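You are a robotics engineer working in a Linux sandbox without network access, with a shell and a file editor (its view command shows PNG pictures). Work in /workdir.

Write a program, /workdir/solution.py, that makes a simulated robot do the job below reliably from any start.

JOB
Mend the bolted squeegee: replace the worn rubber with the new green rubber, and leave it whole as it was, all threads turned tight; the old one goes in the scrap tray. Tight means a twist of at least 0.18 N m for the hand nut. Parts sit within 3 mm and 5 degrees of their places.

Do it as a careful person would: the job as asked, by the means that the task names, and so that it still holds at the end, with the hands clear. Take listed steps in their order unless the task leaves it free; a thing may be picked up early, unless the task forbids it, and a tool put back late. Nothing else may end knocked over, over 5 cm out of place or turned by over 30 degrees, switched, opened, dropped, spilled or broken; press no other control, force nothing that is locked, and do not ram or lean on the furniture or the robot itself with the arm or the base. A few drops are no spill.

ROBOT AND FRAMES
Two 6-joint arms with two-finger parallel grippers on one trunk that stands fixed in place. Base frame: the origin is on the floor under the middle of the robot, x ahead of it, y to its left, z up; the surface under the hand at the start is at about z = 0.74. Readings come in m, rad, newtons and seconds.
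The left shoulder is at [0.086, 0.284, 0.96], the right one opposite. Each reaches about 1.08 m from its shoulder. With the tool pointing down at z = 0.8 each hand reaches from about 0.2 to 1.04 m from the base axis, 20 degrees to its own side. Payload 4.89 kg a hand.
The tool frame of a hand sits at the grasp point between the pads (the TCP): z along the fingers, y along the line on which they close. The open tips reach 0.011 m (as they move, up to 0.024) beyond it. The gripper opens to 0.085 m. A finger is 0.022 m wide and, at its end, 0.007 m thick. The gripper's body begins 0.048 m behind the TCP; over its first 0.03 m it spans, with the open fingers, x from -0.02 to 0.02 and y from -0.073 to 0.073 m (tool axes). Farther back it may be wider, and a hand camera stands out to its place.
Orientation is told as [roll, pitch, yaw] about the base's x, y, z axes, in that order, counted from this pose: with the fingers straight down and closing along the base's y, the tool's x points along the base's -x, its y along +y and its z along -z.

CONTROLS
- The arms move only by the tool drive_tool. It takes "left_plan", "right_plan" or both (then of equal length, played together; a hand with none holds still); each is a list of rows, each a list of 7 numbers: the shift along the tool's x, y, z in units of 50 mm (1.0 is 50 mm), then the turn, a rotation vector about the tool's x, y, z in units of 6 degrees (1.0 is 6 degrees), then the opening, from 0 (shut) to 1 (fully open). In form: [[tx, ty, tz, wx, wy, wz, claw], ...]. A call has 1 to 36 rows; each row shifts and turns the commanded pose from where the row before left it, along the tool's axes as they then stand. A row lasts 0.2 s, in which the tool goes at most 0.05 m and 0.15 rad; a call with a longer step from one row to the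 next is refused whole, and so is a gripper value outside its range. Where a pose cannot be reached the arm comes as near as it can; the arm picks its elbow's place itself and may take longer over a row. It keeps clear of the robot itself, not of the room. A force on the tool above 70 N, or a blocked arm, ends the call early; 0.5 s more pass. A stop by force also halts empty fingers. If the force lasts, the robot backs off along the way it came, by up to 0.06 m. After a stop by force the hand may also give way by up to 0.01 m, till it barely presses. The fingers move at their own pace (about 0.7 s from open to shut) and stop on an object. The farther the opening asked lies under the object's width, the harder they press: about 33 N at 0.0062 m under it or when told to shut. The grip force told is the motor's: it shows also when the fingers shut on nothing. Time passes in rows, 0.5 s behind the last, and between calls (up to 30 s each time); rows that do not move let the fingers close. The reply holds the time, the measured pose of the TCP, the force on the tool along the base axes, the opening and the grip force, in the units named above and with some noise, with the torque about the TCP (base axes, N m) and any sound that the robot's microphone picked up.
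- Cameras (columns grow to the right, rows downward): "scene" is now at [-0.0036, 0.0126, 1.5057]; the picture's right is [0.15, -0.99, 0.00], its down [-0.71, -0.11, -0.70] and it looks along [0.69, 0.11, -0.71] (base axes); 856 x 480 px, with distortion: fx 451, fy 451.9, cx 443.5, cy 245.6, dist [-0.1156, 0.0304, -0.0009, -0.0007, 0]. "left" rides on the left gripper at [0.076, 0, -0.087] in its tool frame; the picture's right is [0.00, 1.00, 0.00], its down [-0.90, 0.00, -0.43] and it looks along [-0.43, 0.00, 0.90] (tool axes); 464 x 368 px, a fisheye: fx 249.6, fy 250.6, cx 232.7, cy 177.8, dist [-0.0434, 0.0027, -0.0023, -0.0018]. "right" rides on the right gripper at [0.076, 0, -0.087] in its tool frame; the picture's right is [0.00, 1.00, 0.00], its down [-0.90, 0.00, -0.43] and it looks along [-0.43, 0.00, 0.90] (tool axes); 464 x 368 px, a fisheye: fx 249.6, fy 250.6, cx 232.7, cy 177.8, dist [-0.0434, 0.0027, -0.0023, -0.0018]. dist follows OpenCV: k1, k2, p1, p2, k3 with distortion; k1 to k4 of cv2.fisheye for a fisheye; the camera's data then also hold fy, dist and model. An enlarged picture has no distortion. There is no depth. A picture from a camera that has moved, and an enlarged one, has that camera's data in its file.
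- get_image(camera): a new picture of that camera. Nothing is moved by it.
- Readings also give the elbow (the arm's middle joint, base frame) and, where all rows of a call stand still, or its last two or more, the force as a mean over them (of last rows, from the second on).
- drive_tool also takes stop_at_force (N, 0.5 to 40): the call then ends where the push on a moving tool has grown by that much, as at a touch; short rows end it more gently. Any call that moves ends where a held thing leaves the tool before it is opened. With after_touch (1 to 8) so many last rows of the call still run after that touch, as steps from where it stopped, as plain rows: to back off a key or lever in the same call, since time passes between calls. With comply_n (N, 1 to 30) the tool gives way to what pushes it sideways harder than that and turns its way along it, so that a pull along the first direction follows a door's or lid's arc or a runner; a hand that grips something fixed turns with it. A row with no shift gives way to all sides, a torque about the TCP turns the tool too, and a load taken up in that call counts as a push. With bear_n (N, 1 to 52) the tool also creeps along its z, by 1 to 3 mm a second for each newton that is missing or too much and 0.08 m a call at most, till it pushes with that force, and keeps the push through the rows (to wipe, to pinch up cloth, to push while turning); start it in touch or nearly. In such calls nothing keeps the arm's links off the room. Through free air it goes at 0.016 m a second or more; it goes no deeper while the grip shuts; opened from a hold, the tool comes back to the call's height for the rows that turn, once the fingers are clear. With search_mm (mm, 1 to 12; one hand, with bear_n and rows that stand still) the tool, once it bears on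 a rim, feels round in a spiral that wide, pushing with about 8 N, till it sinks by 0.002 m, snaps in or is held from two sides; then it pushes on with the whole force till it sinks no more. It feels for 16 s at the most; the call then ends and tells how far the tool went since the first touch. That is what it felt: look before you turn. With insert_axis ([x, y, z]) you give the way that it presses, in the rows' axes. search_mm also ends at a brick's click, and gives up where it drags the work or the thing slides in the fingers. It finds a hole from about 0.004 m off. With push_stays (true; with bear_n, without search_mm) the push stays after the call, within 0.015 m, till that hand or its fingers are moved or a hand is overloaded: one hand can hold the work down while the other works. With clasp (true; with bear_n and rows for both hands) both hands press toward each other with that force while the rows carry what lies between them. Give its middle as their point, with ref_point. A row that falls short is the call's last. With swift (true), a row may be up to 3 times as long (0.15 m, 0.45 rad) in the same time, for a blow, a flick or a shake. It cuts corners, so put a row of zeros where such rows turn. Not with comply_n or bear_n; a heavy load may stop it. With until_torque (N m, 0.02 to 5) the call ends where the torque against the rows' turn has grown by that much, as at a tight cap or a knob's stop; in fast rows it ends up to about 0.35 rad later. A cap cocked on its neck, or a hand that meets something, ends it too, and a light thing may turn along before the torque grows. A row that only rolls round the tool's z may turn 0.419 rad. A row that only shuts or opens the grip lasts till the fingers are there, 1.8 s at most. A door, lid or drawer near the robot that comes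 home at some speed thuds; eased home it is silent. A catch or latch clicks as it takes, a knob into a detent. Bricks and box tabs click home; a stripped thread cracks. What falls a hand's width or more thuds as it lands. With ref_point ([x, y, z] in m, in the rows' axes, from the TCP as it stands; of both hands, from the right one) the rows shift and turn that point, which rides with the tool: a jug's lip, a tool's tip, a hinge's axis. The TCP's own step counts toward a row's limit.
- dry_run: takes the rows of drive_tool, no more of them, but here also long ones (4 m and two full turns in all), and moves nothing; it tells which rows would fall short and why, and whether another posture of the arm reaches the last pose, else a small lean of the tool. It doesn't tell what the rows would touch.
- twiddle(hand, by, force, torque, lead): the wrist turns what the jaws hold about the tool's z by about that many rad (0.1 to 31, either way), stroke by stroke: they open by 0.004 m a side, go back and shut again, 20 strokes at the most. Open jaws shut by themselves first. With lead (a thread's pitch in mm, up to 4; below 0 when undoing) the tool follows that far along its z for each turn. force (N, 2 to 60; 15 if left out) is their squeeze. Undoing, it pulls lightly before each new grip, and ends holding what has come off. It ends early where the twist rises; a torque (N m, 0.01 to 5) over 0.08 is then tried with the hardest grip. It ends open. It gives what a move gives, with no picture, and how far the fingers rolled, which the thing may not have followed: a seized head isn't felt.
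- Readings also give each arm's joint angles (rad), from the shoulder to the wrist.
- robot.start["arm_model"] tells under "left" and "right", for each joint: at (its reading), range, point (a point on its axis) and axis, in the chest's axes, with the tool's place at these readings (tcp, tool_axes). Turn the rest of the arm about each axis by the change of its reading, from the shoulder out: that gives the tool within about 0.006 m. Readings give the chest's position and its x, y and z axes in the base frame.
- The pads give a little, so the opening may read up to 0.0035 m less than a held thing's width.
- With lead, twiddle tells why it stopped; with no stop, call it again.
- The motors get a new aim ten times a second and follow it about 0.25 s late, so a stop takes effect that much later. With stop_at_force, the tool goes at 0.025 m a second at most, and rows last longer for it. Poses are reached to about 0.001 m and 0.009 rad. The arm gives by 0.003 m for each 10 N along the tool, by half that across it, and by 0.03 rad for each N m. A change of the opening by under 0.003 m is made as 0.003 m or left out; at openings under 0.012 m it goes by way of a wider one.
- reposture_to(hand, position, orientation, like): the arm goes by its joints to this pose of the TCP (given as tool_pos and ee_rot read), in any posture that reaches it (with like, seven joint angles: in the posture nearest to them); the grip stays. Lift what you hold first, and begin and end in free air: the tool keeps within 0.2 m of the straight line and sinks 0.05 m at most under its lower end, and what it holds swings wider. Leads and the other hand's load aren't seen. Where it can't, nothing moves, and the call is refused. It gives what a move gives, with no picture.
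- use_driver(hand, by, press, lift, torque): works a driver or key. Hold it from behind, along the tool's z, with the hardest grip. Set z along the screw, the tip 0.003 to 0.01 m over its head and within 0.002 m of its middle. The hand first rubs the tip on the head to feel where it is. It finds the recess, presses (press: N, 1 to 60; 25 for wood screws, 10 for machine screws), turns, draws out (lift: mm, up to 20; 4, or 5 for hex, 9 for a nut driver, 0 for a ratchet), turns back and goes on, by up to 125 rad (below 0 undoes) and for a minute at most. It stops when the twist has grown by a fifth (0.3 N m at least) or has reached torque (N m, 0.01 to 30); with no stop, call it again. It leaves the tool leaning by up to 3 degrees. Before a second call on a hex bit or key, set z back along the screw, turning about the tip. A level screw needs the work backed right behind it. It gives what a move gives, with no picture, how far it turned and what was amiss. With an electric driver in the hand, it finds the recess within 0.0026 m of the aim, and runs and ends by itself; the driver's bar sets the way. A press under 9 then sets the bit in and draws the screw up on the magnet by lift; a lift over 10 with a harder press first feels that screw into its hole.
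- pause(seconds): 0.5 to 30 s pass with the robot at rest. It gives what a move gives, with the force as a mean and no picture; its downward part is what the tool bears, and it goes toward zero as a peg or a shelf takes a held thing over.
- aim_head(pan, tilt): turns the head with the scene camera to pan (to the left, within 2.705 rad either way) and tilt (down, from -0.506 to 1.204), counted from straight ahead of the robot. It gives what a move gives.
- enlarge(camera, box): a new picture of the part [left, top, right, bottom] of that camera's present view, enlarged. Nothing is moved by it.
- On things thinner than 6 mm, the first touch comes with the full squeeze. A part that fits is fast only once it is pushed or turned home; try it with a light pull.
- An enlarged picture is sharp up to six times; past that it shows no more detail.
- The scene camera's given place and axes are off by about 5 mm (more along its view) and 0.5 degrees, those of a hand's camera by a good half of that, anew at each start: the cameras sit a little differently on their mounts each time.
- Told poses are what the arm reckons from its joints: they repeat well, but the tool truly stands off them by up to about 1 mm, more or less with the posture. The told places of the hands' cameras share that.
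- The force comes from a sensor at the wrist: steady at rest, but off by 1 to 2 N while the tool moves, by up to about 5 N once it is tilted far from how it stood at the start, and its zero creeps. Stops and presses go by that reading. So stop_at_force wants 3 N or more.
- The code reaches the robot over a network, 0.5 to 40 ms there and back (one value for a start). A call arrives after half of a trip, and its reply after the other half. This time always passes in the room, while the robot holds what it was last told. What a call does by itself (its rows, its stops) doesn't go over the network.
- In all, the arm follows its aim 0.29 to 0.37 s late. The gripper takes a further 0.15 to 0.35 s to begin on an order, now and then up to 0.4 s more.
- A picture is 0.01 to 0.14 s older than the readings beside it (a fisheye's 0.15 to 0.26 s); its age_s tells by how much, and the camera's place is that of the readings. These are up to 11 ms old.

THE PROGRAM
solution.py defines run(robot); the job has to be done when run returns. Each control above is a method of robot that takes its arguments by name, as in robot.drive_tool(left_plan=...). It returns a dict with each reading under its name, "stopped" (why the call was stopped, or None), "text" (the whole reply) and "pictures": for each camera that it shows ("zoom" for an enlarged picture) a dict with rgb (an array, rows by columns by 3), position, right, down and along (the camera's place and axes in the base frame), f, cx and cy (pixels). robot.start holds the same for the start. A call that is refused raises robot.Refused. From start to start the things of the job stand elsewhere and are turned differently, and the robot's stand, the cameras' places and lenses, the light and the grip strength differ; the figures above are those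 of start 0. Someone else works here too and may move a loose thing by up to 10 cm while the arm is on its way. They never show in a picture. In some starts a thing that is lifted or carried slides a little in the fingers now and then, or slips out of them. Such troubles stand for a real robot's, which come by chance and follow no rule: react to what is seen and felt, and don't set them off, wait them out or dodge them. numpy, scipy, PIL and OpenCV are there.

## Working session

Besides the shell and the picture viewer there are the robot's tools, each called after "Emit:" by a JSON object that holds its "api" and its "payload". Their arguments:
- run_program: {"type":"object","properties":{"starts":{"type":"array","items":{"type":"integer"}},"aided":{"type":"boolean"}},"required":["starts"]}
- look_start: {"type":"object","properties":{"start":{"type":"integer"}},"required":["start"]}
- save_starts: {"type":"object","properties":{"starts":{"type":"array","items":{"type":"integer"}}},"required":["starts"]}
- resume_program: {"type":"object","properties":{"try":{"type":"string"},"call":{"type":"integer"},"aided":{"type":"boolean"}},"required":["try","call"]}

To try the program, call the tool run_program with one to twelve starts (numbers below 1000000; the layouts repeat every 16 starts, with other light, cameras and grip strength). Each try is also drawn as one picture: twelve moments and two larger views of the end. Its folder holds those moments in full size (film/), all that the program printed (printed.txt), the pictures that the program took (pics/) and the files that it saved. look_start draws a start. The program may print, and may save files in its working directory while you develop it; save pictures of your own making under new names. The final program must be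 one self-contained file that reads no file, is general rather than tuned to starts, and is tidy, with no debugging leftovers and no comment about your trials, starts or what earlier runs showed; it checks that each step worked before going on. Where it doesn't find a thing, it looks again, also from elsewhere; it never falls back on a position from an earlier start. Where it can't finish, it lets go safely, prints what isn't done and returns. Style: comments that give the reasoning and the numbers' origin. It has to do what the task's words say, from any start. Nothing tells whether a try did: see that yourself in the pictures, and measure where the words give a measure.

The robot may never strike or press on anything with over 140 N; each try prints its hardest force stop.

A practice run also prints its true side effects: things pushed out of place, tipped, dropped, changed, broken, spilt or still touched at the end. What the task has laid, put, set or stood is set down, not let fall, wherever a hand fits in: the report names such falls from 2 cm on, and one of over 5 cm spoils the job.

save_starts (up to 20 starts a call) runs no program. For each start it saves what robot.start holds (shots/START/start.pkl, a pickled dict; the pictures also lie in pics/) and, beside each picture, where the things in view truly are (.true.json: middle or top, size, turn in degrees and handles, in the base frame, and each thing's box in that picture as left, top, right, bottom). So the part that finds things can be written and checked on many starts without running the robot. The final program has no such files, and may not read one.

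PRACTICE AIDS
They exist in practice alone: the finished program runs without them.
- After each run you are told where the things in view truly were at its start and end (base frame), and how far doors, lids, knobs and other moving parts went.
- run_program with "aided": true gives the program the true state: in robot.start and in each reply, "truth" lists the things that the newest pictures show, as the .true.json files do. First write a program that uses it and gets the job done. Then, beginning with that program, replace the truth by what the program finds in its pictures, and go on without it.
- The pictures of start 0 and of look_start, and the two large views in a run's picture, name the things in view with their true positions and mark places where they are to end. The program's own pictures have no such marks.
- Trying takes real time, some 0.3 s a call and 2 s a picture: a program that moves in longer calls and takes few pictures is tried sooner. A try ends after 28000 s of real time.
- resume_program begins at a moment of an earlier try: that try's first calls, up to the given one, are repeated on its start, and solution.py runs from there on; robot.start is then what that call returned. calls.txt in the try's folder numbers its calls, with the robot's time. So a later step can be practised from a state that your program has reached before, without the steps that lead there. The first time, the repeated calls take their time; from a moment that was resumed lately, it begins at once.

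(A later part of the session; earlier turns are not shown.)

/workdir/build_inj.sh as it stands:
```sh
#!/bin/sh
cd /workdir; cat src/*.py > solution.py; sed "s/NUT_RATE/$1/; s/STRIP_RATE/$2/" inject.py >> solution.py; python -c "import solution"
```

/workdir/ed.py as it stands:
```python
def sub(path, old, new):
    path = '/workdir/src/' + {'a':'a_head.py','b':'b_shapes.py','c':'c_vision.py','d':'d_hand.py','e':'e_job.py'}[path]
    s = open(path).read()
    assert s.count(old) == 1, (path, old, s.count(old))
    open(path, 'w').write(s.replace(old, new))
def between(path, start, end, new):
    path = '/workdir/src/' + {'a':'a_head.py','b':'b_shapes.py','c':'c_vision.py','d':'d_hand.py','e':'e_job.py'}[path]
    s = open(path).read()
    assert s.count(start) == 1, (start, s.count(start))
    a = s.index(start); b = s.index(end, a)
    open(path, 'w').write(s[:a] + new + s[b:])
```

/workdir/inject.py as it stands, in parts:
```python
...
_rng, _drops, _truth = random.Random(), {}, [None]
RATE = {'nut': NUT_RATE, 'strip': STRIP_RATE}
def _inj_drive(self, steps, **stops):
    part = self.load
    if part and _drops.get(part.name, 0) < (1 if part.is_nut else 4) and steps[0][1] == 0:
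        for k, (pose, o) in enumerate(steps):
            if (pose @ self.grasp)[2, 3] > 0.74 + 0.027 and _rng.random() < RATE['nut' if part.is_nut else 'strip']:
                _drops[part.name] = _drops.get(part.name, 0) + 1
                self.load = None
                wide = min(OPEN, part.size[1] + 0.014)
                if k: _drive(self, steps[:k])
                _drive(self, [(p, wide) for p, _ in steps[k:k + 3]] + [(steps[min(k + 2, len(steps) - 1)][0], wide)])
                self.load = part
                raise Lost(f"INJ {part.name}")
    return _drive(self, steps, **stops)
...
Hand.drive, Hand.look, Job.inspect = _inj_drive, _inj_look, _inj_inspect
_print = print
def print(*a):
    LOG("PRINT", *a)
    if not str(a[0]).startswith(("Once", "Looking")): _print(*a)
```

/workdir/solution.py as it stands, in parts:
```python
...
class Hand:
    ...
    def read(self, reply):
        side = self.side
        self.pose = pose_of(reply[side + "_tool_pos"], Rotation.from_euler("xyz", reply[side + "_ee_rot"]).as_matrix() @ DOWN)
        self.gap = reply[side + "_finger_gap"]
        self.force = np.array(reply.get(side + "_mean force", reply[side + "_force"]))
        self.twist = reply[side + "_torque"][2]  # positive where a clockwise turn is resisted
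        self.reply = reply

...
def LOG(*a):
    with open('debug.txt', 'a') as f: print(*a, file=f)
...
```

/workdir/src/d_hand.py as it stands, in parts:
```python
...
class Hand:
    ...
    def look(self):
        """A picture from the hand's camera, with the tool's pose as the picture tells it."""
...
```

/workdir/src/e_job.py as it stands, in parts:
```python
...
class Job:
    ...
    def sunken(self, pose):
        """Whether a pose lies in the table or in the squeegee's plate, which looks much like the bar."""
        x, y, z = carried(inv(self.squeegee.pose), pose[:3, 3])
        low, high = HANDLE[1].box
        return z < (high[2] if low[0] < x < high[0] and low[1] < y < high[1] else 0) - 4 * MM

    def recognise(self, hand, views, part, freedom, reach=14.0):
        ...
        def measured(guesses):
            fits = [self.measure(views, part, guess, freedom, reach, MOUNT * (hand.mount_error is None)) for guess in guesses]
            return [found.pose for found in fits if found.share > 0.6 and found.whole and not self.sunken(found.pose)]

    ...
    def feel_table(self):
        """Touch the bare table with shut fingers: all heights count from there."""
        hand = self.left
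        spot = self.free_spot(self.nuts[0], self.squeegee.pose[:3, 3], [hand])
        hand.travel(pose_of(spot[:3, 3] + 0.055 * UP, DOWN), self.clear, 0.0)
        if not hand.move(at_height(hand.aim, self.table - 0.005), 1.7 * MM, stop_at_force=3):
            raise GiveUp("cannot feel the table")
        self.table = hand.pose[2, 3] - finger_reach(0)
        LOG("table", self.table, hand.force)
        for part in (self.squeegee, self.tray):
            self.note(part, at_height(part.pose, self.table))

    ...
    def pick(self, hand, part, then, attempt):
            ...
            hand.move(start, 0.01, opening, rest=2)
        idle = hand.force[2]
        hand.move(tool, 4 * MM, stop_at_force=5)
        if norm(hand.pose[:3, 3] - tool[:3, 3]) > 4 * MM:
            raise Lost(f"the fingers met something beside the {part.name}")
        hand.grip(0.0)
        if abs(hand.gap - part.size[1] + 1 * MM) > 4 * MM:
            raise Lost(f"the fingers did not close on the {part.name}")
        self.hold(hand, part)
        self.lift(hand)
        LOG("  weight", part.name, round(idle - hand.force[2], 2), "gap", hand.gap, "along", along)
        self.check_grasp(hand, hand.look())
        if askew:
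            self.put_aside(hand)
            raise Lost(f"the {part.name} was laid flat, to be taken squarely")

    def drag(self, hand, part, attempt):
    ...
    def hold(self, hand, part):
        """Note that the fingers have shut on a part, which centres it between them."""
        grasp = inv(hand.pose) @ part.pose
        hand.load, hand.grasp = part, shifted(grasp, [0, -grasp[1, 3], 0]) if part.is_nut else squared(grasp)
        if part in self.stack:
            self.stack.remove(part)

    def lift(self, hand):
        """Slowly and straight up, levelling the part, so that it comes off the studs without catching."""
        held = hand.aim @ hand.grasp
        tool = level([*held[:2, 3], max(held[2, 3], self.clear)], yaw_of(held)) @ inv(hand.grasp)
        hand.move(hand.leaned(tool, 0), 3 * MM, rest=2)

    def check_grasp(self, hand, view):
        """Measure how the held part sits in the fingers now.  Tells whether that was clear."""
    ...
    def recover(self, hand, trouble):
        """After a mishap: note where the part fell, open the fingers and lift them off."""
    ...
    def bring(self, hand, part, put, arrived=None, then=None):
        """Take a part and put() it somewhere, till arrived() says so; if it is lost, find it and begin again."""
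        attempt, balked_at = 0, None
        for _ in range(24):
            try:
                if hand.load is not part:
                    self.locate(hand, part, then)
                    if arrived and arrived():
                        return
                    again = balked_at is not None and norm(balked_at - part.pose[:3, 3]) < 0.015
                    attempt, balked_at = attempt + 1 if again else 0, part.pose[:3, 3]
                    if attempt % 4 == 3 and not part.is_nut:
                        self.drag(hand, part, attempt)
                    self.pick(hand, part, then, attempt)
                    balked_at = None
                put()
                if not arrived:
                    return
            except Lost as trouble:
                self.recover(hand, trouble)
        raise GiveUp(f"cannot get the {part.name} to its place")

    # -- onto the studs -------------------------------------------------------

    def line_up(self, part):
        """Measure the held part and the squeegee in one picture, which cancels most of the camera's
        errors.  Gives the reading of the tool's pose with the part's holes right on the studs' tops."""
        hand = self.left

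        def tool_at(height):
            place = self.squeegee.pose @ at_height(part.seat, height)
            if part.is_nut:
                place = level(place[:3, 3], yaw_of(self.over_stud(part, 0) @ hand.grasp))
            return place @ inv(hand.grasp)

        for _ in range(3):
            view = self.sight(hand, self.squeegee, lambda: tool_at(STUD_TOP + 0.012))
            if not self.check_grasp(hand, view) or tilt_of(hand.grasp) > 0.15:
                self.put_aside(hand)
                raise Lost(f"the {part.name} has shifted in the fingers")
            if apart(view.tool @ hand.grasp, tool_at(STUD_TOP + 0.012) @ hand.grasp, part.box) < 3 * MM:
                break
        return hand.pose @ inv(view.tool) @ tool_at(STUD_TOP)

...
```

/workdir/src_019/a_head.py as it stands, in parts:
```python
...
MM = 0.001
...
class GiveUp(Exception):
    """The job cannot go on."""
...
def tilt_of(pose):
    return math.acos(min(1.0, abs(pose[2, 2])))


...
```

```bash
cd /workdir && python - <<'EOF'
s=open('inject.py').read()
s=s[:s.index('_print = print')]+'''_print = print
def print(*a, **k):
    if k: return _print(*a, **k)
    LOG("PRINT", *a)
    if not str(a[0]).startswith(("Once", "Looking")): _print(*a)
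'''
open('inject.py','w').write(s)
EOF
./build_inj.sh 0.0 0.022; (cd /tmp && python -c "
import sys; sys.path.insert(0,'/workdir')
import solution as s; s.LOG('x'); s.print('hello')"); python -m pyflakes solution.py 2>/dev/null | head; sed -n '/== put on and tighten hand nut 3/,/regrip/p' runs/021_start40/debug.txt | cut -c1-175 | sed 's/hand nut 3 n1 share//; s/\[[^]]*\] \(True\|False\)//'
```

```text
hello
== put on and tighten hand nut 3 1043.9
  fit89 hand nut 3 n2 share 0.92  [810.1   69.95 739.61] yaw -61.11 tilt 1.3
  fit90 hand nut 3 n2 share 0.93  [809.71  69.84 740.02] yaw -61.33 tilt 0.0
  fit91  1.00  [809.65  69.99 787.03] yaw -61.57 tilt 0.1 held [-0.67  0.13 27.39] change [ 0.64  0.11 -0.  ] [-0.   0.  -0.3]
  fit92 squeegee n1 share 1.00  [878.79 201.11 740.02] yaw -62.46 tilt 0.0
  fit93  0.91  [910.31 133.91 789.13] yaw -150.56 tilt 0.2 held [-2.78  0.19 27.39] change [ 2.12  0.03 -0.  ] [-0.   -0.    1.09]
  fit94 squeegee n1 share 1.00  [878.89 201.29 740.02] yaw -62.45 tilt 0.0
  fit95  0.77  [912.34 135.21 788.96] yaw -150.70 tilt 0.2 held [-2.8   0.19 27.39] change [0.02 0.   0.  ] [-0.    0.   -0.15]
  sunk 0 2.5 [-0.58 -0.4 ] -0.13 
  sunk 1 2.6 [-0.61  0.19] -0.19 
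  sunk 2 2.5 [ 0.31 -0.41] 0.33 
  sunk 3 2.6 [-0.34  0.72] -0.02 
  sunk 4 2.6 [ 0.27 -0.5 ] -0.07 
  sunk 5 2.6 [0.92 0.74] -0.07 
  fit96 squeegee n1 share 1.00  [878.71 201.   740.02] yaw -62.41 tilt 0.0
  fit97  0.82  [913.13 135.55 787.78] yaw -151.78 tilt 0.4 held [-2.82  0.16 27.4 ] change [ 0.02 -0.04 -0.  ] [ 0.   -0.   -1.14]
  sunk 6 2.6 [-0.84 -0.2 ] 0.4 
  sunk 7 2.6 [ 0.8  -0.95] -0.11 
  sunk 8 2.7 [0.49 1.47] -0.11 
  sunk 9 2.7 [-1.26 -1.22] -0.11 
  sunk 10 2.5 [1.49 0.16] 0.4 
  sunk 11 2.5 [-1.22  0.79] -0.11 
  fit98 squeegee n1 share 1.00  [878.75 200.99 740.02] yaw -62.43 tilt 0.0
  fit99  0.91  [913.33 134.39 788.3 ] yaw -150.98 tilt 0.2 held [-2.9   0.19 27.4 ] change [ 0.08  0.03 -0.  ] [-0.    0.    0.82]
  sunk 12 2.5 [-0.3 -1.2] -0.06 
  sunk 13 2.7 [0.83 1.82] -0.17 
  sunk 14 2.5 [-1.63 -0.73] -0.17 
  sunk 15 2.6 [ 1.18 -1.18] 0.28 
  sunk 16 2.6 [0.1 1.3] -0.12 
  sunk 17 7.7 [-0.85 -1.82] -0.23 
  fit100 squeegee n1 share 1.00  [878.36 202.78 740.02] yaw -62.47 tilt 0.0
  regrip [-0.4  0.5  3.7] -62.5 (np.float64(-0.06), -0.01)
```

```bash
cd /workdir && python - <<'EOF'
from ed import *
sub('e', '''        self.hold(hand, part)
        self.lift(hand)
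        LOG("  weight", part.name, round(idle - hand.force[2], 2), "gap", hand.gap, "along", along)
        self.check_grasp(hand, hand.look())
''', '''        self.hold(hand, part)
        if part.is_nut:  # its height is known only while it stands on the table
            self.check_grasp(hand, hand.look())
        self.lift(hand)
        LOG("  weight", part.name, round(idle - hand.force[2], 2), "gap", hand.gap, "along", along)
        if not part.is_nut:
            self.check_grasp(hand, hand.look())
''')
sub('e', "    def line_up(self, part):", "    def line_up(self, part, taken):")
sub('e', '''            if not self.check_grasp(hand, view) or tilt_of(hand.grasp) > 0.15:
''', '''            clear = self.check_grasp(hand, view)
            # One picture does not tell a nut that slid up from one that slid sideways.
            slid = part.is_nut and norm((hand.grasp - taken)[:3, 3]) > 1.2 * MM
            if slid or not clear or tilt_of(hand.grasp) > 0.15:
''')
sub('e', '''        hand = self.left
        for attempt in range(18):
            if attempt % 6 == 0:
                goal = self.line_up(part)''', '''        hand, taken = self.left, self.left.grasp
        for attempt in range(18):
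            if attempt % 6 == 0:
                goal = self.line_up(part, taken)''')
EOF
./build_inj.sh 0.0 0.022
```

```text
(no output)
```

Emit:
{"api": "run_program", "payload": {"starts": [0,1,2,3,5,7,8,10,12,13,14,15], "aided": true}}

```text
start 0: the program ran to its end; ended at 132 s after 80 calls; force stops 0; side effects: none; picture: runs/023_start0/film.png
truly, at the start (base frame, m): squeegee handle middle [0.73, 0.096, 0.758], turned -135.0 degrees; green rubber middle [0.863, 0.429, 0.765], turned -108.0 degrees; clamp bar middle [0.71, 0.116, 0.76], turned -135.0 degrees; hand nut middle [0.762, 0.169, 0.773], turned -135.0 degrees; hand nut middle [0.71, 0.116, 0.773], turned -135.0 degrees; hand nut middle [0.657, 0.063, 0.773], turned -135.0 degrees; worn rubber middle [0.702, 0.124, 0.751], turned -135.0 degrees; scrap tray top [0.841, -0.184, 0.744], turned -84.0 degrees; scrap tray middle [0.841, -0.184, 0.755], turned -84.0 degrees; folded teal t-shirt middle [0.655, -0.579, 0.792], turned -90.0 degrees; folded teal t-shirt middle [0.662, -0.573, 0.771], turned -89.0 degrees; folded teal t-shirt middle [0.654, -0.581, 0.75], turned -91.0 degrees; spares board middle [0.863, 0.429, 0.75], turned -108.0 degrees
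truly, at the end (base frame, m): squeegee handle middle [0.73, 0.096, 0.758], turned -135.0 degrees; green rubber middle [0.863, 0.429, 0.765], turned -108.0 degrees; clamp bar middle [0.71, 0.116, 0.76], turned -135.0 degrees; hand nut middle [0.762, 0.169, 0.773], turned -135.0 degrees; hand nut middle [0.71, 0.116, 0.773], turned -135.0 degrees; hand nut middle [0.657, 0.063, 0.773], turned -135.0 degrees; worn rubber middle [0.702, 0.124, 0.751], turned -135.0 degrees; scrap tray top [0.841, -0.184, 0.744], turned -84.0 degrees; folded teal t-shirt middle [0.655, -0.579, 0.792], turned -90.0 degrees; folded teal t-shirt middle [0.662, -0.573, 0.771], turned -89.0 degrees; folded teal t-shirt middle [0.654, -0.581, 0.75], turned -91.0 degrees; spares board middle [0.863, 0.429, 0.75], turned -108.0 degrees
Stopped: cannot make out the squeegee.
Not done: look round; take off hand nut 1; take off hand nut 2; take off hand nut 3; take off the clamp bar; put the worn rubber in the scrap tray; put on the green rubber; put on the clamp bar; put on and tighten hand nut 1; put on and tighten hand nut 2; put on and tighten hand nut 3; take the hands away.

start 1: the program ran to its end; ended at 134 s after 79 calls; force stops 0; side effects: none; picture: runs/023_start1/film.png
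truly, at the start (base frame, m): squeegee handle middle [0.904, 0.218, 0.758], turned -98.0 degrees; green rubber middle [0.911, 0.569, 0.765], turned -123.0 degrees; clamp bar middle [0.876, 0.222, 0.76], turned -98.0 degrees; hand nut middle [0.886, 0.297, 0.773], turned -98.0 degrees; hand nut middle [0.876, 0.222, 0.773], turned -98.0 degrees; hand nut middle [0.866, 0.148, 0.773], turned -98.0 degrees; worn rubber middle [0.865, 0.224, 0.751], turned -98.0 degrees; scrap tray top [0.97, -0.127, 0.744], turned -90.0 degrees; spares board middle [0.911, 0.569, 0.75], turned -123.0 degrees; scrap tray middle [0.97, -0.127, 0.755], turned -90.0 degrees
truly, at the end (base frame, m): squeegee handle middle [0.904, 0.218, 0.758], turned -98.0 degrees; green rubber middle [0.911, 0.569, 0.765], turned -123.0 degrees; clamp bar middle [0.876, 0.222, 0.76], turned -98.0 degrees; hand nut middle [0.886, 0.297, 0.773], turned -98.0 degrees; hand nut middle [0.876, 0.222, 0.773], turned -98.0 degrees; hand nut middle [0.866, 0.148, 0.773], turned -98.0 degrees; worn rubber middle [0.865, 0.224, 0.751], turned -98.0 degrees; scrap tray top [0.97, -0.127, 0.744], turned -90.0 degrees; folded teal t-shirt middle [0.755, -0.529, 0.792], turned -90.0 degrees; folded teal t-shirt middle [0.762, -0.523, 0.771], turned -89.0 degrees; folded teal t-shirt middle [0.754, -0.531, 0.75], turned -91.0 degrees
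Stopped: cannot make out the squeegee.
Not done: look round; take off hand nut 1; take off hand nut 2; take off hand nut 3; take off the clamp bar; put the worn rubber in the scrap tray; put on the green rubber; put on the clamp bar; put on and tighten hand nut 1; put on and tighten hand nut 2; put on and tighten hand nut 3; take the hands away.

start 2: the program ran to its end; ended at 134 s after 80 calls; force stops 0; side effects: none; picture: runs/023_start2/film.png
truly, at the start (base frame, m): squeegee handle middle [0.828, 0.097, 0.758], turned -140.0 degrees; green rubber middle [0.984, 0.442, 0.765], turned -103.0 degrees; clamp bar middle [0.809, 0.119, 0.76], turned -140.0 degrees; hand nut middle [0.867, 0.167, 0.773], turned -140.0 degrees; hand nut middle [0.809, 0.119, 0.773], turned -140.0 degrees; hand nut middle [0.752, 0.07, 0.773], turned -140.0 degrees; worn rubber middle [0.802, 0.127, 0.751], turned -140.0 degrees; scrap tray top [0.912, -0.209, 0.744], turned -93.0 degrees; scrap tray middle [0.912, -0.209, 0.755], turned -93.0 degrees
truly, at the end (base frame, m): squeegee handle middle [0.828, 0.097, 0.758], turned -140.0 degrees; green rubber middle [0.984, 0.442, 0.765], turned -103.0 degrees; clamp bar middle [0.809, 0.119, 0.76], turned -140.0 degrees; hand nut middle [0.867, 0.167, 0.773], turned -140.0 degrees; hand nut middle [0.809, 0.119, 0.773], turned -140.0 degrees; hand nut middle [0.752, 0.07, 0.773], turned -140.0 degrees; worn rubber middle [0.802, 0.127, 0.751], turned -140.0 degrees; scrap tray top [0.912, -0.209, 0.744], turned -93.0 degrees; folded teal t-shirt middle [0.755, -0.629, 0.792], turned -90.0 degrees; folded teal t-shirt middle [0.762, -0.623, 0.771], turned -89.0 degrees; folded teal t-shirt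 middle [0.754, -0.631, 0.75], turned -91.0 degrees
Stopped: cannot make out the squeegee.
Not done: look round; take off hand nut 1; take off hand nut 2; take off hand nut 3; take off the clamp bar; put the worn rubber in the scrap tray; put on the green rubber; put on the clamp bar; put on and tighten hand nut 1; put on and tighten hand nut 2; put on and tighten hand nut 3; take the hands away.

start 3: the program ran to its end; ended at 121 s after 79 calls; force stops 0; side effects: none; picture: runs/023_start3/film.png
truly, at the start (base frame, m): squeegee handle middle [0.915, 0.25, 0.758], turned -73.0 degrees; green rubber middle [0.872, 0.538, 0.765], turned -72.0 degrees; clamp bar middle [0.887, 0.242, 0.76], turned -73.0 degrees; hand nut middle [0.865, 0.313, 0.773], turned -73.0 degrees; hand nut middle [0.887, 0.242, 0.773], turned -73.0 degrees; hand nut middle [0.909, 0.17, 0.773], turned -73.0 degrees; worn rubber middle [0.877, 0.238, 0.751], turned -73.0 degrees; scrap tray top [0.886, -0.069, 0.744], turned -101.0 degrees; spares board middle [0.872, 0.538, 0.75], turned -72.0 degrees; scrap tray middle [0.886, -0.069, 0.755], turned -101.0 degrees
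truly, at the end (base frame, m): squeegee handle middle [0.915, 0.25, 0.758], turned -73.0 degrees; green rubber middle [0.872, 0.538, 0.765], turned -72.0 degrees; clamp bar middle [0.887, 0.242, 0.76], turned -73.0 degrees; hand nut middle [0.865, 0.313, 0.773], turned -73.0 degrees; hand nut middle [0.887, 0.242, 0.773], turned -73.0 degrees; hand nut middle [0.909, 0.17, 0.773], turned -73.0 degrees; worn rubber middle [0.877, 0.238, 0.751], turned -73.0 degrees; scrap tray top [0.886, -0.069, 0.744], turned -101.0 degrees; folded teal t-shirt middle [0.705, -0.529, 0.792], turned -90.0 degrees; folded teal t-shirt middle [0.712, -0.523, 0.771], turned -89.0 degrees; folded teal t-shirt middle [0.704, -0.531, 0.75], turned -91.0 degrees; spares board middle [0.872, 0.538, 0.75], turned -72.0 degrees
Stopped: cannot make out the squeegee.
Not done: look round; take off hand nut 1; take off hand nut 2; take off hand nut 3; take off the clamp bar; put the worn rubber in the scrap tray; put on the green rubber; put on the clamp bar; put on and tighten hand nut 1; put on and tighten hand nut 2; put on and tighten hand nut 3; take the hands away.

start 5: the program ran to its end; ended at 124 s after 80 calls; force stops 0; side effects: none; picture: runs/023_start5/film.png
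truly, at the start (base frame, m): squeegee handle middle [0.697, 0.201, 0.758], turned -136.0 degrees; green rubber middle [0.834, 0.498, 0.765], turned -76.0 degrees; clamp bar middle [0.677, 0.222, 0.76], turned -136.0 degrees; hand nut middle [0.731, 0.274, 0.773], turned -136.0 degrees; hand nut middle [0.677, 0.222, 0.773], turned -136.0 degrees; hand nut middle [0.623, 0.17, 0.773], turned -136.0 degrees; worn rubber middle [0.669, 0.23, 0.751], turned -136.0 degrees; scrap tray top [0.835, -0.116, 0.744], turned -88.0 degrees; scrap tray middle [0.835, -0.116, 0.755], turned -88.0 degrees
truly, at the end (base frame, m): squeegee handle middle [0.697, 0.201, 0.758], turned -136.0 degrees; green rubber middle [0.834, 0.498, 0.765], turned -76.0 degrees; clamp bar middle [0.677, 0.222, 0.76], turned -136.0 degrees; hand nut middle [0.731, 0.274, 0.773], turned -136.0 degrees; hand nut middle [0.677, 0.222, 0.773], turned -136.0 degrees; hand nut middle [0.623, 0.17, 0.773], turned -136.0 degrees; worn rubber middle [0.669, 0.23, 0.751], turned -136.0 degrees; scrap tray top [0.835, -0.116, 0.744], turned -88.0 degrees; folded teal t-shirt middle [0.655, -0.529, 0.792], turned -90.0 degrees; folded teal t-shirt middle [0.662, -0.523, 0.771], turned -89.0 degrees; folded teal t-shirt middle [0.654, -0.531, 0.75], turned -91.0 degrees; spares board middle [0.834, 0.498, 0.75], turned -76.0 degrees
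Stopped: cannot make out the squeegee.
Not done: look round; take off hand nut 1; take off hand nut 2; take off hand nut 3; take off the clamp bar; put the worn rubber in the scrap tray; put on the green rubber; put on the clamp bar; put on and tighten hand nut 1; put on and tighten hand nut 2; put on and tighten hand nut 3; take the hands away.

start 7: the program ran to its end; ended at 139 s after 80 calls; force stops 0; side effects: none; picture: runs/023_start7/film.png
truly, at the start (base frame, m): squeegee handle middle [0.837, 0.044, 0.758], turned -109.0 degrees; green rubber middle [0.908, 0.365, 0.765], turned -87.0 degrees; clamp bar middle [0.81, 0.053, 0.76], turned -109.0 degrees; hand nut middle [0.834, 0.124, 0.773], turned -109.0 degrees; hand nut middle [0.81, 0.053, 0.773], turned -109.0 degrees; hand nut middle [0.786, -0.018, 0.773], turned -109.0 degrees; worn rubber middle [0.8, 0.057, 0.751], turned -109.0 degrees; scrap tray top [0.982, -0.309, 0.744], turned -83.0 degrees; scrap tray middle [0.982, -0.309, 0.755], turned -83.0 degrees; folded teal t-shirt middle [0.755, -0.679, 0.792], turned -90.0 degrees
truly, at the end (base frame, m): squeegee handle middle [0.837, 0.044, 0.758], turned -109.0 degrees; green rubber middle [0.908, 0.365, 0.765], turned -87.0 degrees; clamp bar middle [0.81, 0.053, 0.76], turned -109.0 degrees; hand nut middle [0.834, 0.124, 0.773], turned -109.0 degrees; hand nut middle [0.81, 0.053, 0.773], turned -109.0 degrees; hand nut middle [0.786, -0.018, 0.773], turned -109.0 degrees; worn rubber middle [0.8, 0.057, 0.751], turned -109.0 degrees; scrap tray top [0.982, -0.309, 0.744], turned -83.0 degrees; folded teal t-shirt middle [0.755, -0.679, 0.792], turned -90.0 degrees; folded teal t-shirt middle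 [0.762, -0.673, 0.771], turned -89.0 degrees; folded teal t-shirt middle [0.754, -0.681, 0.75], turned -91.0 degrees
Stopped: cannot make out the squeegee.
Not done: look round; take off hand nut 1; take off hand nut 2; take off hand nut 3; take off the clamp bar; put the worn rubber in the scrap tray; put on the green rubber; put on the clamp bar; put on and tighten hand nut 1; put on and tighten hand nut 2; put on and tighten hand nut 3; take the hands away.

start 8: the program ran to its end; ended at 132 s after 80 calls; force stops 0; side effects: none; picture: runs/023_start8/film.png
truly, at the start (base frame, m): squeegee handle middle [0.901, 0.208, 0.758], turned -64.0 degrees; green rubber middle [0.983, 0.509, 0.765], turned -106.0 degrees; clamp bar middle [0.876, 0.195, 0.76], turned -64.0 degrees; hand nut middle [0.842, 0.263, 0.773], turned -64.0 degrees; hand nut middle [0.876, 0.195, 0.773], turned -64.0 degrees; hand nut middle [0.909, 0.128, 0.773], turned -64.0 degrees; worn rubber middle [0.866, 0.191, 0.751], turned -64.0 degrees; scrap tray top [0.995, -0.092, 0.744], turned -105.0 degrees
truly, at the end (base frame, m): squeegee handle middle [0.901, 0.208, 0.758], turned -64.0 degrees; green rubber middle [0.983, 0.509, 0.765], turned -106.0 degrees; clamp bar middle [0.876, 0.195, 0.76], turned -64.0 degrees; hand nut middle [0.842, 0.263, 0.773], turned -64.0 degrees; hand nut middle [0.876, 0.195, 0.773], turned -64.0 degrees; hand nut middle [0.909, 0.128, 0.773], turned -64.0 degrees; worn rubber middle [0.866, 0.191, 0.751], turned -64.0 degrees; scrap tray top [0.995, -0.092, 0.744], turned -105.0 degrees; folded teal t-shirt middle [0.805, -0.529, 0.792], turned -90.0 degrees; folded teal t-shirt middle [0.812, -0.523, 0.771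], turned -89.0 degrees; folded teal t-shirt middle [0.804, -0.531, 0.75], turned -91.0 degrees
Stopped: cannot make out the squeegee.
Not done: look round; take off hand nut 1; take off hand nut 2; take off hand nut 3; take off the clamp bar; put the worn rubber in the scrap tray; put on the green rubber; put on the clamp bar; put on and tighten hand nut 1; put on and tighten hand nut 2; put on and tighten hand nut 3; take the hands away.

start 10: the program ran to its end; ended at 132 s after 81 calls; force stops 0; side effects: none; picture: runs/023_start10/film.png
truly, at the start (base frame, m): squeegee handle middle [0.783, 0.102, 0.758], turned -86.0 degrees; green rubber middle [0.952, 0.454, 0.765], turned -115.0 degrees; clamp bar middle [0.754, 0.1, 0.76], turned -86.0 degrees; hand nut middle [0.749, 0.175, 0.773], turned -86.0 degrees; hand nut middle [0.754, 0.1, 0.773], turned -86.0 degrees; hand nut middle [0.76, 0.025, 0.773], turned -86.0 degrees; worn rubber middle [0.743, 0.099, 0.751], turned -86.0 degrees; scrap tray top [0.926, -0.225, 0.744], turned -99.0 degrees
truly, at the end (base frame, m): squeegee handle middle [0.783, 0.102, 0.758], turned -86.0 degrees; green rubber middle [0.952, 0.454, 0.765], turned -115.0 degrees; clamp bar middle [0.754, 0.1, 0.76], turned -86.0 degrees; hand nut middle [0.749, 0.175, 0.773], turned -86.0 degrees; hand nut middle [0.754, 0.1, 0.773], turned -86.0 degrees; hand nut middle [0.76, 0.025, 0.773], turned -86.0 degrees; worn rubber middle [0.743, 0.099, 0.751], turned -86.0 degrees; scrap tray top [0.926, -0.225, 0.744], turned -99.0 degrees; folded teal t-shirt middle [0.755, -0.629, 0.792], turned -90.0 degrees; folded teal t-shirt middle [0.762, -0.623, 0.771], turned -89.0 degrees; folded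 teal t-shirt middle [0.754, -0.631, 0.75], turned -91.0 degrees
Stopped: cannot make out the squeegee.
Not done: look round; take off hand nut 1; take off hand nut 2; take off hand nut 3; take off the clamp bar; put the worn rubber in the scrap tray; put on the green rubber; put on the clamp bar; put on and tighten hand nut 1; put on and tighten hand nut 2; put on and tighten hand nut 3; take the hands away.

start 12: the program ran to its end; ended at 128 s after 79 calls; force stops 0; side effects: none; picture: runs/023_start12/film.png
truly, at the start (base frame, m): squeegee handle middle [0.842, 0.129, 0.758], turned -38.0 degrees; green rubber middle [0.891, 0.414, 0.765], turned -103.0 degrees; clamp bar middle [0.825, 0.106, 0.76], turned -38.0 degrees; hand nut middle [0.765, 0.152, 0.773], turned -38.0 degrees; hand nut middle [0.825, 0.106, 0.773], turned -38.0 degrees; hand nut middle [0.884, 0.06, 0.773], turned -38.0 degrees; worn rubber middle [0.818, 0.097, 0.751], turned -38.0 degrees; scrap tray top [0.9, -0.208, 0.744], turned -96.0 degrees; scrap tray middle [0.9, -0.208, 0.755], turned -96.0 degrees; spares board middle [0.891, 0.414, 0.75], turned -103.0 degrees
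truly, at the end (base frame, m): squeegee handle middle [0.842, 0.129, 0.758], turned -38.0 degrees; green rubber middle [0.891, 0.414, 0.765], turned -103.0 degrees; clamp bar middle [0.825, 0.106, 0.76], turned -38.0 degrees; hand nut middle [0.765, 0.152, 0.773], turned -38.0 degrees; hand nut middle [0.825, 0.106, 0.773], turned -38.0 degrees; hand nut middle [0.884, 0.06, 0.773], turned -38.0 degrees; worn rubber middle [0.818, 0.097, 0.751], turned -38.0 degrees; scrap tray top [0.9, -0.208, 0.744], turned -96.0 degrees; folded teal t-shirt middle [0.655, -0.629, 0.792], turned -90.0 degrees; folded teal t-shirt middle [0.662, -0.623, 0.771], turned -89.0 degrees; folded teal t-shirt middle [0.654, -0.631, 0.75], turned -91.0 degrees
Stopped: cannot make out the squeegee.
Not done: look round; take off hand nut 1; take off hand nut 2; take off hand nut 3; take off the clamp bar; put the worn rubber in the scrap tray; put on the green rubber; put on the clamp bar; put on and tighten hand nut 1; put on and tighten hand nut 2; put on and tighten hand nut 3; take the hands away.

start 13: the program ran to its end; ended at 133 s after 80 calls; force stops 0; side effects: none; picture: runs/023_start13/film.png
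truly, at the start (base frame, m): squeegee handle middle [0.784, 0.157, 0.758], turned -131.0 degrees; green rubber middle [0.89, 0.46, 0.765], turned -98.0 degrees; clamp bar middle [0.763, 0.175, 0.76], turned -131.0 degrees; hand nut middle [0.812, 0.232, 0.773], turned -131.0 degrees; hand nut middle [0.763, 0.175, 0.773], turned -131.0 degrees; hand nut middle [0.713, 0.119, 0.773], turned -131.0 degrees; worn rubber middle [0.755, 0.183, 0.751], turned -131.0 degrees; scrap tray top [0.855, -0.161, 0.744], turned -78.0 degrees; scrap tray middle [0.855, -0.161, 0.755], turned -78.0 degrees; spares board middle [0.89, 0.46, 0.75], turned -98.0 degrees; folded teal t-shirt middle [0.705, -0.579, 0.792], turned -90.0 degrees; folded teal t-shirt middle [0.712, -0.573, 0.771], turned -89.0 degrees
truly, at the end (base frame, m): squeegee handle middle [0.784, 0.157, 0.758], turned -131.0 degrees; green rubber middle [0.89, 0.46, 0.765], turned -98.0 degrees; clamp bar middle [0.763, 0.175, 0.76], turned -131.0 degrees; hand nut middle [0.812, 0.232, 0.773], turned -131.0 degrees; hand nut middle [0.763, 0.175, 0.773], turned -131.0 degrees; hand nut middle [0.713, 0.119, 0.773], turned -131.0 degrees; worn rubber middle [0.755, 0.183, 0.751], turned -131.0 degrees; scrap tray top [0.855, -0.161, 0.744], turned -78.0 degrees; folded teal t-shirt middle [0.705, -0.579, 0.792], turned -90.0 degrees; folded teal t-shirt middle [0.712, -0.573, 0.771], turned -89.0 degrees; folded teal t-shirt middle [0.704, -0.581, 0.75], turned -91.0 degrees; spares board middle [0.89, 0.46, 0.75], turned -98.0 degrees
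Stopped: cannot make out the squeegee.
Not done: look round; take off hand nut 1; take off hand nut 2; take off hand nut 3; take off the clamp bar; put the worn rubber in the scrap tray; put on the green rubber; put on the clamp bar; put on and tighten hand nut 1; put on and tighten hand nut 2; put on and tighten hand nut 3; take the hands away.

start 14: the program ran to its end; ended at 127 s after 80 calls; force stops 0; side effects: none; picture: runs/023_start14/film.png
truly, at the start (base frame, m): squeegee handle middle [0.888, 0.199, 0.758], turned -85.0 degrees; green rubber middle [0.805, 0.475, 0.765], turned -87.0 degrees; clamp bar middle [0.86, 0.197, 0.76], turned -85.0 degrees; hand nut middle [0.854, 0.272, 0.773], turned -85.0 degrees; hand nut middle [0.86, 0.197, 0.773], turned -85.0 degrees; hand nut middle [0.866, 0.122, 0.773], turned -85.0 degrees; worn rubber middle [0.849, 0.196, 0.751], turned -85.0 degrees; scrap tray top [0.843, -0.104, 0.744], turned -95.0 degrees; spares board middle [0.805, 0.475, 0.75], turned -87.0 degrees; scrap tray middle [0.843, -0.104, 0.755], turned -95.0 degrees
truly, at the end (base frame, m): squeegee handle middle [0.888, 0.199, 0.758], turned -85.0 degrees; green rubber middle [0.805, 0.475, 0.765], turned -87.0 degrees; clamp bar middle [0.86, 0.197, 0.76], turned -85.0 degrees; hand nut middle [0.854, 0.272, 0.773], turned -85.0 degrees; hand nut middle [0.86, 0.197, 0.773], turned -85.0 degrees; hand nut middle [0.866, 0.122, 0.773], turned -85.0 degrees; worn rubber middle [0.849, 0.196, 0.751], turned -85.0 degrees; scrap tray top [0.843, -0.104, 0.744], turned -95.0 degrees; folded teal t-shirt middle [0.655, -0.529, 0.792], turned -90.0 degrees; folded teal t-shirt middle [0.662, -0.523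, 0.771], turned -89.0 degrees; folded teal t-shirt middle [0.654, -0.531, 0.75], turned -91.0 degrees; spares board middle [0.805, 0.475, 0.75], turned -87.0 degrees
Stopped: cannot make out the squeegee.
Not done: look round; take off hand nut 1; take off hand nut 2; take off hand nut 3; take off the clamp bar; put the worn rubber in the scrap tray; put on the green rubber; put on the clamp bar; put on and tighten hand nut 1; put on and tighten hand nut 2; put on and tighten hand nut 3; take the hands away.

start 15: the program ran to its end; ended at 125 s after 79 calls; force stops 0; side effects: none; picture: runs/023_start15/film.png
truly, at the start (base frame, m): squeegee handle middle [0.815, 0.215, 0.758], turned -137.0 degrees; green rubber middle [0.848, 0.57, 0.765], turned -112.0 degrees; clamp bar middle [0.796, 0.236, 0.76], turned -137.0 degrees; hand nut middle [0.851, 0.287, 0.773], turned -137.0 degrees; hand nut middle [0.796, 0.236, 0.773], turned -137.0 degrees; hand nut middle [0.741, 0.184, 0.773], turned -137.0 degrees; worn rubber middle [0.788, 0.244, 0.751], turned -137.0 degrees; scrap tray top [0.9, -0.121, 0.744], turned -92.0 degrees; spares board middle [0.848, 0.57, 0.75], turned -112.0 degrees; scrap tray middle [0.9, -0.121, 0.755], turned -92.0 degrees
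truly, at the end (base frame, m): squeegee handle middle [0.815, 0.215, 0.758], turned -137.0 degrees; green rubber middle [0.848, 0.57, 0.765], turned -112.0 degrees; clamp bar middle [0.796, 0.236, 0.76], turned -137.0 degrees; hand nut middle [0.851, 0.287, 0.773], turned -137.0 degrees; hand nut middle [0.796, 0.236, 0.773], turned -137.0 degrees; hand nut middle [0.741, 0.184, 0.773], turned -137.0 degrees; worn rubber middle [0.788, 0.244, 0.751], turned -137.0 degrees; scrap tray top [0.9, -0.121, 0.744], turned -92.0 degrees; folded teal t-shirt middle [0.655, -0.529, 0.792], turned -90.0 degrees; folded teal t-shirt middle [0.662, -0.523, 0.771], turned -89.0 degrees; folded teal t-shirt middle [0.654, -0.531, 0.75], turned -91.0 degrees; spares board middle [0.848, 0.57, 0.75], turned -112.0 degrees
Stopped: cannot make out the squeegee.
Not done: look round; take off hand nut 1; take off hand nut 2; take off hand nut 3; take off the clamp bar; put the worn rubber in the scrap tray; put on the green rubber; put on the clamp bar; put on and tighten hand nut 1; put on and tighten hand nut 2; put on and tighten hand nut 3; take the hands away.
```

```bash
cd /workdir && python - <<'EOF'
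from ed import *
sub('e', "if found.share > 0.6 and found.whole and not self.sunken(found.pose)]", "if found.share > 0.6 and found.whole and not (freedom[2] and self.sunken(found.pose))]")
EOF
./build_inj.sh 0.0 0.022
```

```text
(no output)
```

Emit:
{"api": "run_program", "payload": {"starts": [10], "aided": true}}

```text
start 10: the program ran to its end; ended at 1337 s after 668 calls; force stops 0; side effects: none; picture: runs/024_start10/film.png
truly, at the start (base frame, m): squeegee handle middle [0.783, 0.102, 0.758], turned -86.0 degrees; green rubber middle [0.952, 0.454, 0.765], turned -115.0 degrees; clamp bar middle [0.754, 0.1, 0.76], turned -86.0 degrees; hand nut middle [0.749, 0.175, 0.773], turned -86.0 degrees; hand nut middle [0.754, 0.1, 0.773], turned -86.0 degrees; hand nut middle [0.76, 0.025, 0.773], turned -86.0 degrees; worn rubber middle [0.743, 0.099, 0.751], turned -86.0 degrees; scrap tray top [0.926, -0.225, 0.744], turned -99.0 degrees
truly, at the end (base frame, m): squeegee handle middle [0.79, 0.099, 0.758], turned -84.0 degrees; green rubber middle [0.751, 0.095, 0.751], turned -84.0 degrees; clamp bar middle [0.761, 0.096, 0.76], turned -84.0 degrees; hand nut middle [0.753, 0.171, 0.773], turned -67.0 degrees; hand nut middle [0.761, 0.096, 0.773], turned -75.0 degrees; hand nut middle [0.77, 0.021, 0.773], turned -73.0 degrees; worn rubber middle [0.925, -0.228, 0.748], turned -100.0 degrees; scrap tray top [0.926, -0.225, 0.744], turned -99.0 degrees; folded teal t-shirt middle [0.755, -0.629, 0.792], turned -90.0 degrees; folded teal t-shirt middle [0.762, -0.623, 0.771], turned -89.0 degrees; folded teal t-shirt middle [0.754, -0.631, 0.75], turned -91.0 degrees
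The squeegee is mended.
```

```bash
cd /workdir; cat > show.sh <<'EOF'
#!/bin/sh
grep -hE "^==|^SEEN|^LOST|weight|^PRINT (Look|Stop)" $1/debug.txt | grep -v "nut" | sed 's/ stopped in row.*//; s/ None$//; s/  */ /g' | cut -c1-150
EOF
chmod +x show.sh; ./show.sh runs/024_start10
```

```text
== look round 0.0
== take off the clamp bar 365.4
 weight clamp bar 2.36 gap 0.0241 along 0.0
== put the worn rubber in the scrap tray 398.2
 weight worn rubber 1.7 gap 0.0477 along 0.0
LOST INJ worn rubber 418.9 [ 0.66 -0.1 0.81] 
SEEN worn rubber rel [ 187. -117. 0.] -6 pitch 0 roll 0 | off [-0.4 1.2 0.1] true tilt 0 fit 39
 weight worn rubber 1.59 gap 0.0477 along 0.0
SEEN worn rubber rel [ 186. -113. 0.] -5 pitch 0 roll 0 | off [-2.4 0.8 0.1] true tilt 0 fit 44
 weight worn rubber 1.09 gap 0.0477 along 0.0
LOST INJ worn rubber 521.6 [ 0.7 -0.14 0.81] 
SEEN worn rubber rel [ 193. -107. 0.] -7 pitch 0 roll 0 | off [-1.8 0.6 0.1] true tilt 0 fit 56
 weight worn rubber 1.21 gap 0.0477 along 0.0
SEEN worn rubber rel [339. 138. 4.] -15 pitch 0 roll 0 | off [-2. 0.8 0. ] true tilt 0 fit 60
== put on the green rubber 465.4
SEEN green rubber rel [-336. 230. 21.] -30 pitch 0 roll 0 | off [0.6 1.4 0.4] true tilt 0 fit 72
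 weight green rubber 1.59 gap 0.0481 along 0.0
SEEN green rubber rel [ 0. -10. 6.] 0 pitch 0 roll 0 | off [1.2 1.2 0.8] true tilt 0 fit 78
== put on the clamp bar 665.9
SEEN clamp bar rel [-213. -96. 0.] -5 pitch 0 roll 0 | off [1.2 1.6 0.1] true tilt 0 fit 81
LOST INJ clamp bar 685.9 [0.64 0.3 0.81] 
SEEN clamp bar rel [-213. -95. 0.] -5 pitch 0 roll 0 | off [1. 1.6 0.1] true tilt 0 fit 92
LOST INJ clamp bar 713.0 [0.64 0.26 0.81] 
SEEN clamp bar rel [-212. -96. 0.] -5 pitch 0 roll 0 | off [0.2 1.6 0.1] true tilt 0 fit 103
LOST INJ clamp bar 738.1 [0.64 0.33 0.81] 
SEEN clamp bar rel [-213. -97. 0.] -6 pitch 0 roll 0 | off [1.2 1.2 0.1] true tilt 0 fit 114
LOST the clamp bar was slid along, to make room for the fingers 762.6 [0.64 0.34 0.77] 
SEEN clamp bar rel [-257. -92. 0.] -6 pitch 0 roll 0 | off [0.2 0.8 0.1] true tilt 0 fit 127
 weight clamp bar 1.94 gap 0.0241 along 0.0
SEEN clamp bar rel [ 1. -0. 14.] 0 pitch 0 roll 0 | off [1. 0.9 0.6] true tilt 0 fit 131
== take the hands away 1325.8
```

```bash
cd /workdir && python - <<'EOF'
from ed import *
sub('e', '''            except Lost as trouble:
                self.recover(hand, trouble)
        raise GiveUp(f"cannot get the {part.name} to its place")''', '''            except Lost as trouble:
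                if hand.load:
                    balked_at = None
                self.recover(hand, trouble)
        raise GiveUp(f"cannot get the {part.name} to its place")''')
s=open('inject.py').read()
s=s.replace("""if (pose @ self.grasp)[2, 3] > 0.74 + 0.027 and _rng.random() < RATE['nut' if part.is_nut else 'strip']:""",
"""P, job = pose @ self.grasp, _job[0]
            near = min(norm(P[:2, 3] - o.pose[:2, 3]) for o in (job.squeegee, job.tray)) < 0.17 or P[0, 3] > job.squeegee.pose[0, 3]
            near = near and (not part.is_nut or job.bar in job.stack and job.green in job.stack)
            if near and P[2, 3] > 0.74 + 0.036 and _rng.random() < RATE['nut' if part.is_nut else 'strip']:""")
s=s.replace("(1 if part.is_nut else 4)","(2 if part.is_nut else 4)")
s+='''_job, _init = [None], Job.__init__
def _inj_init(self, robot):
    _init(self, robot); _job[0] = self
Job.__init__ = _inj_init
'''
open('inject.py','w').write(s)
EOF
./build_inj.sh 0.02 0.05; sed -i 's/ | grep -v "nut"//' show.sh
```

```text
(no output)
```

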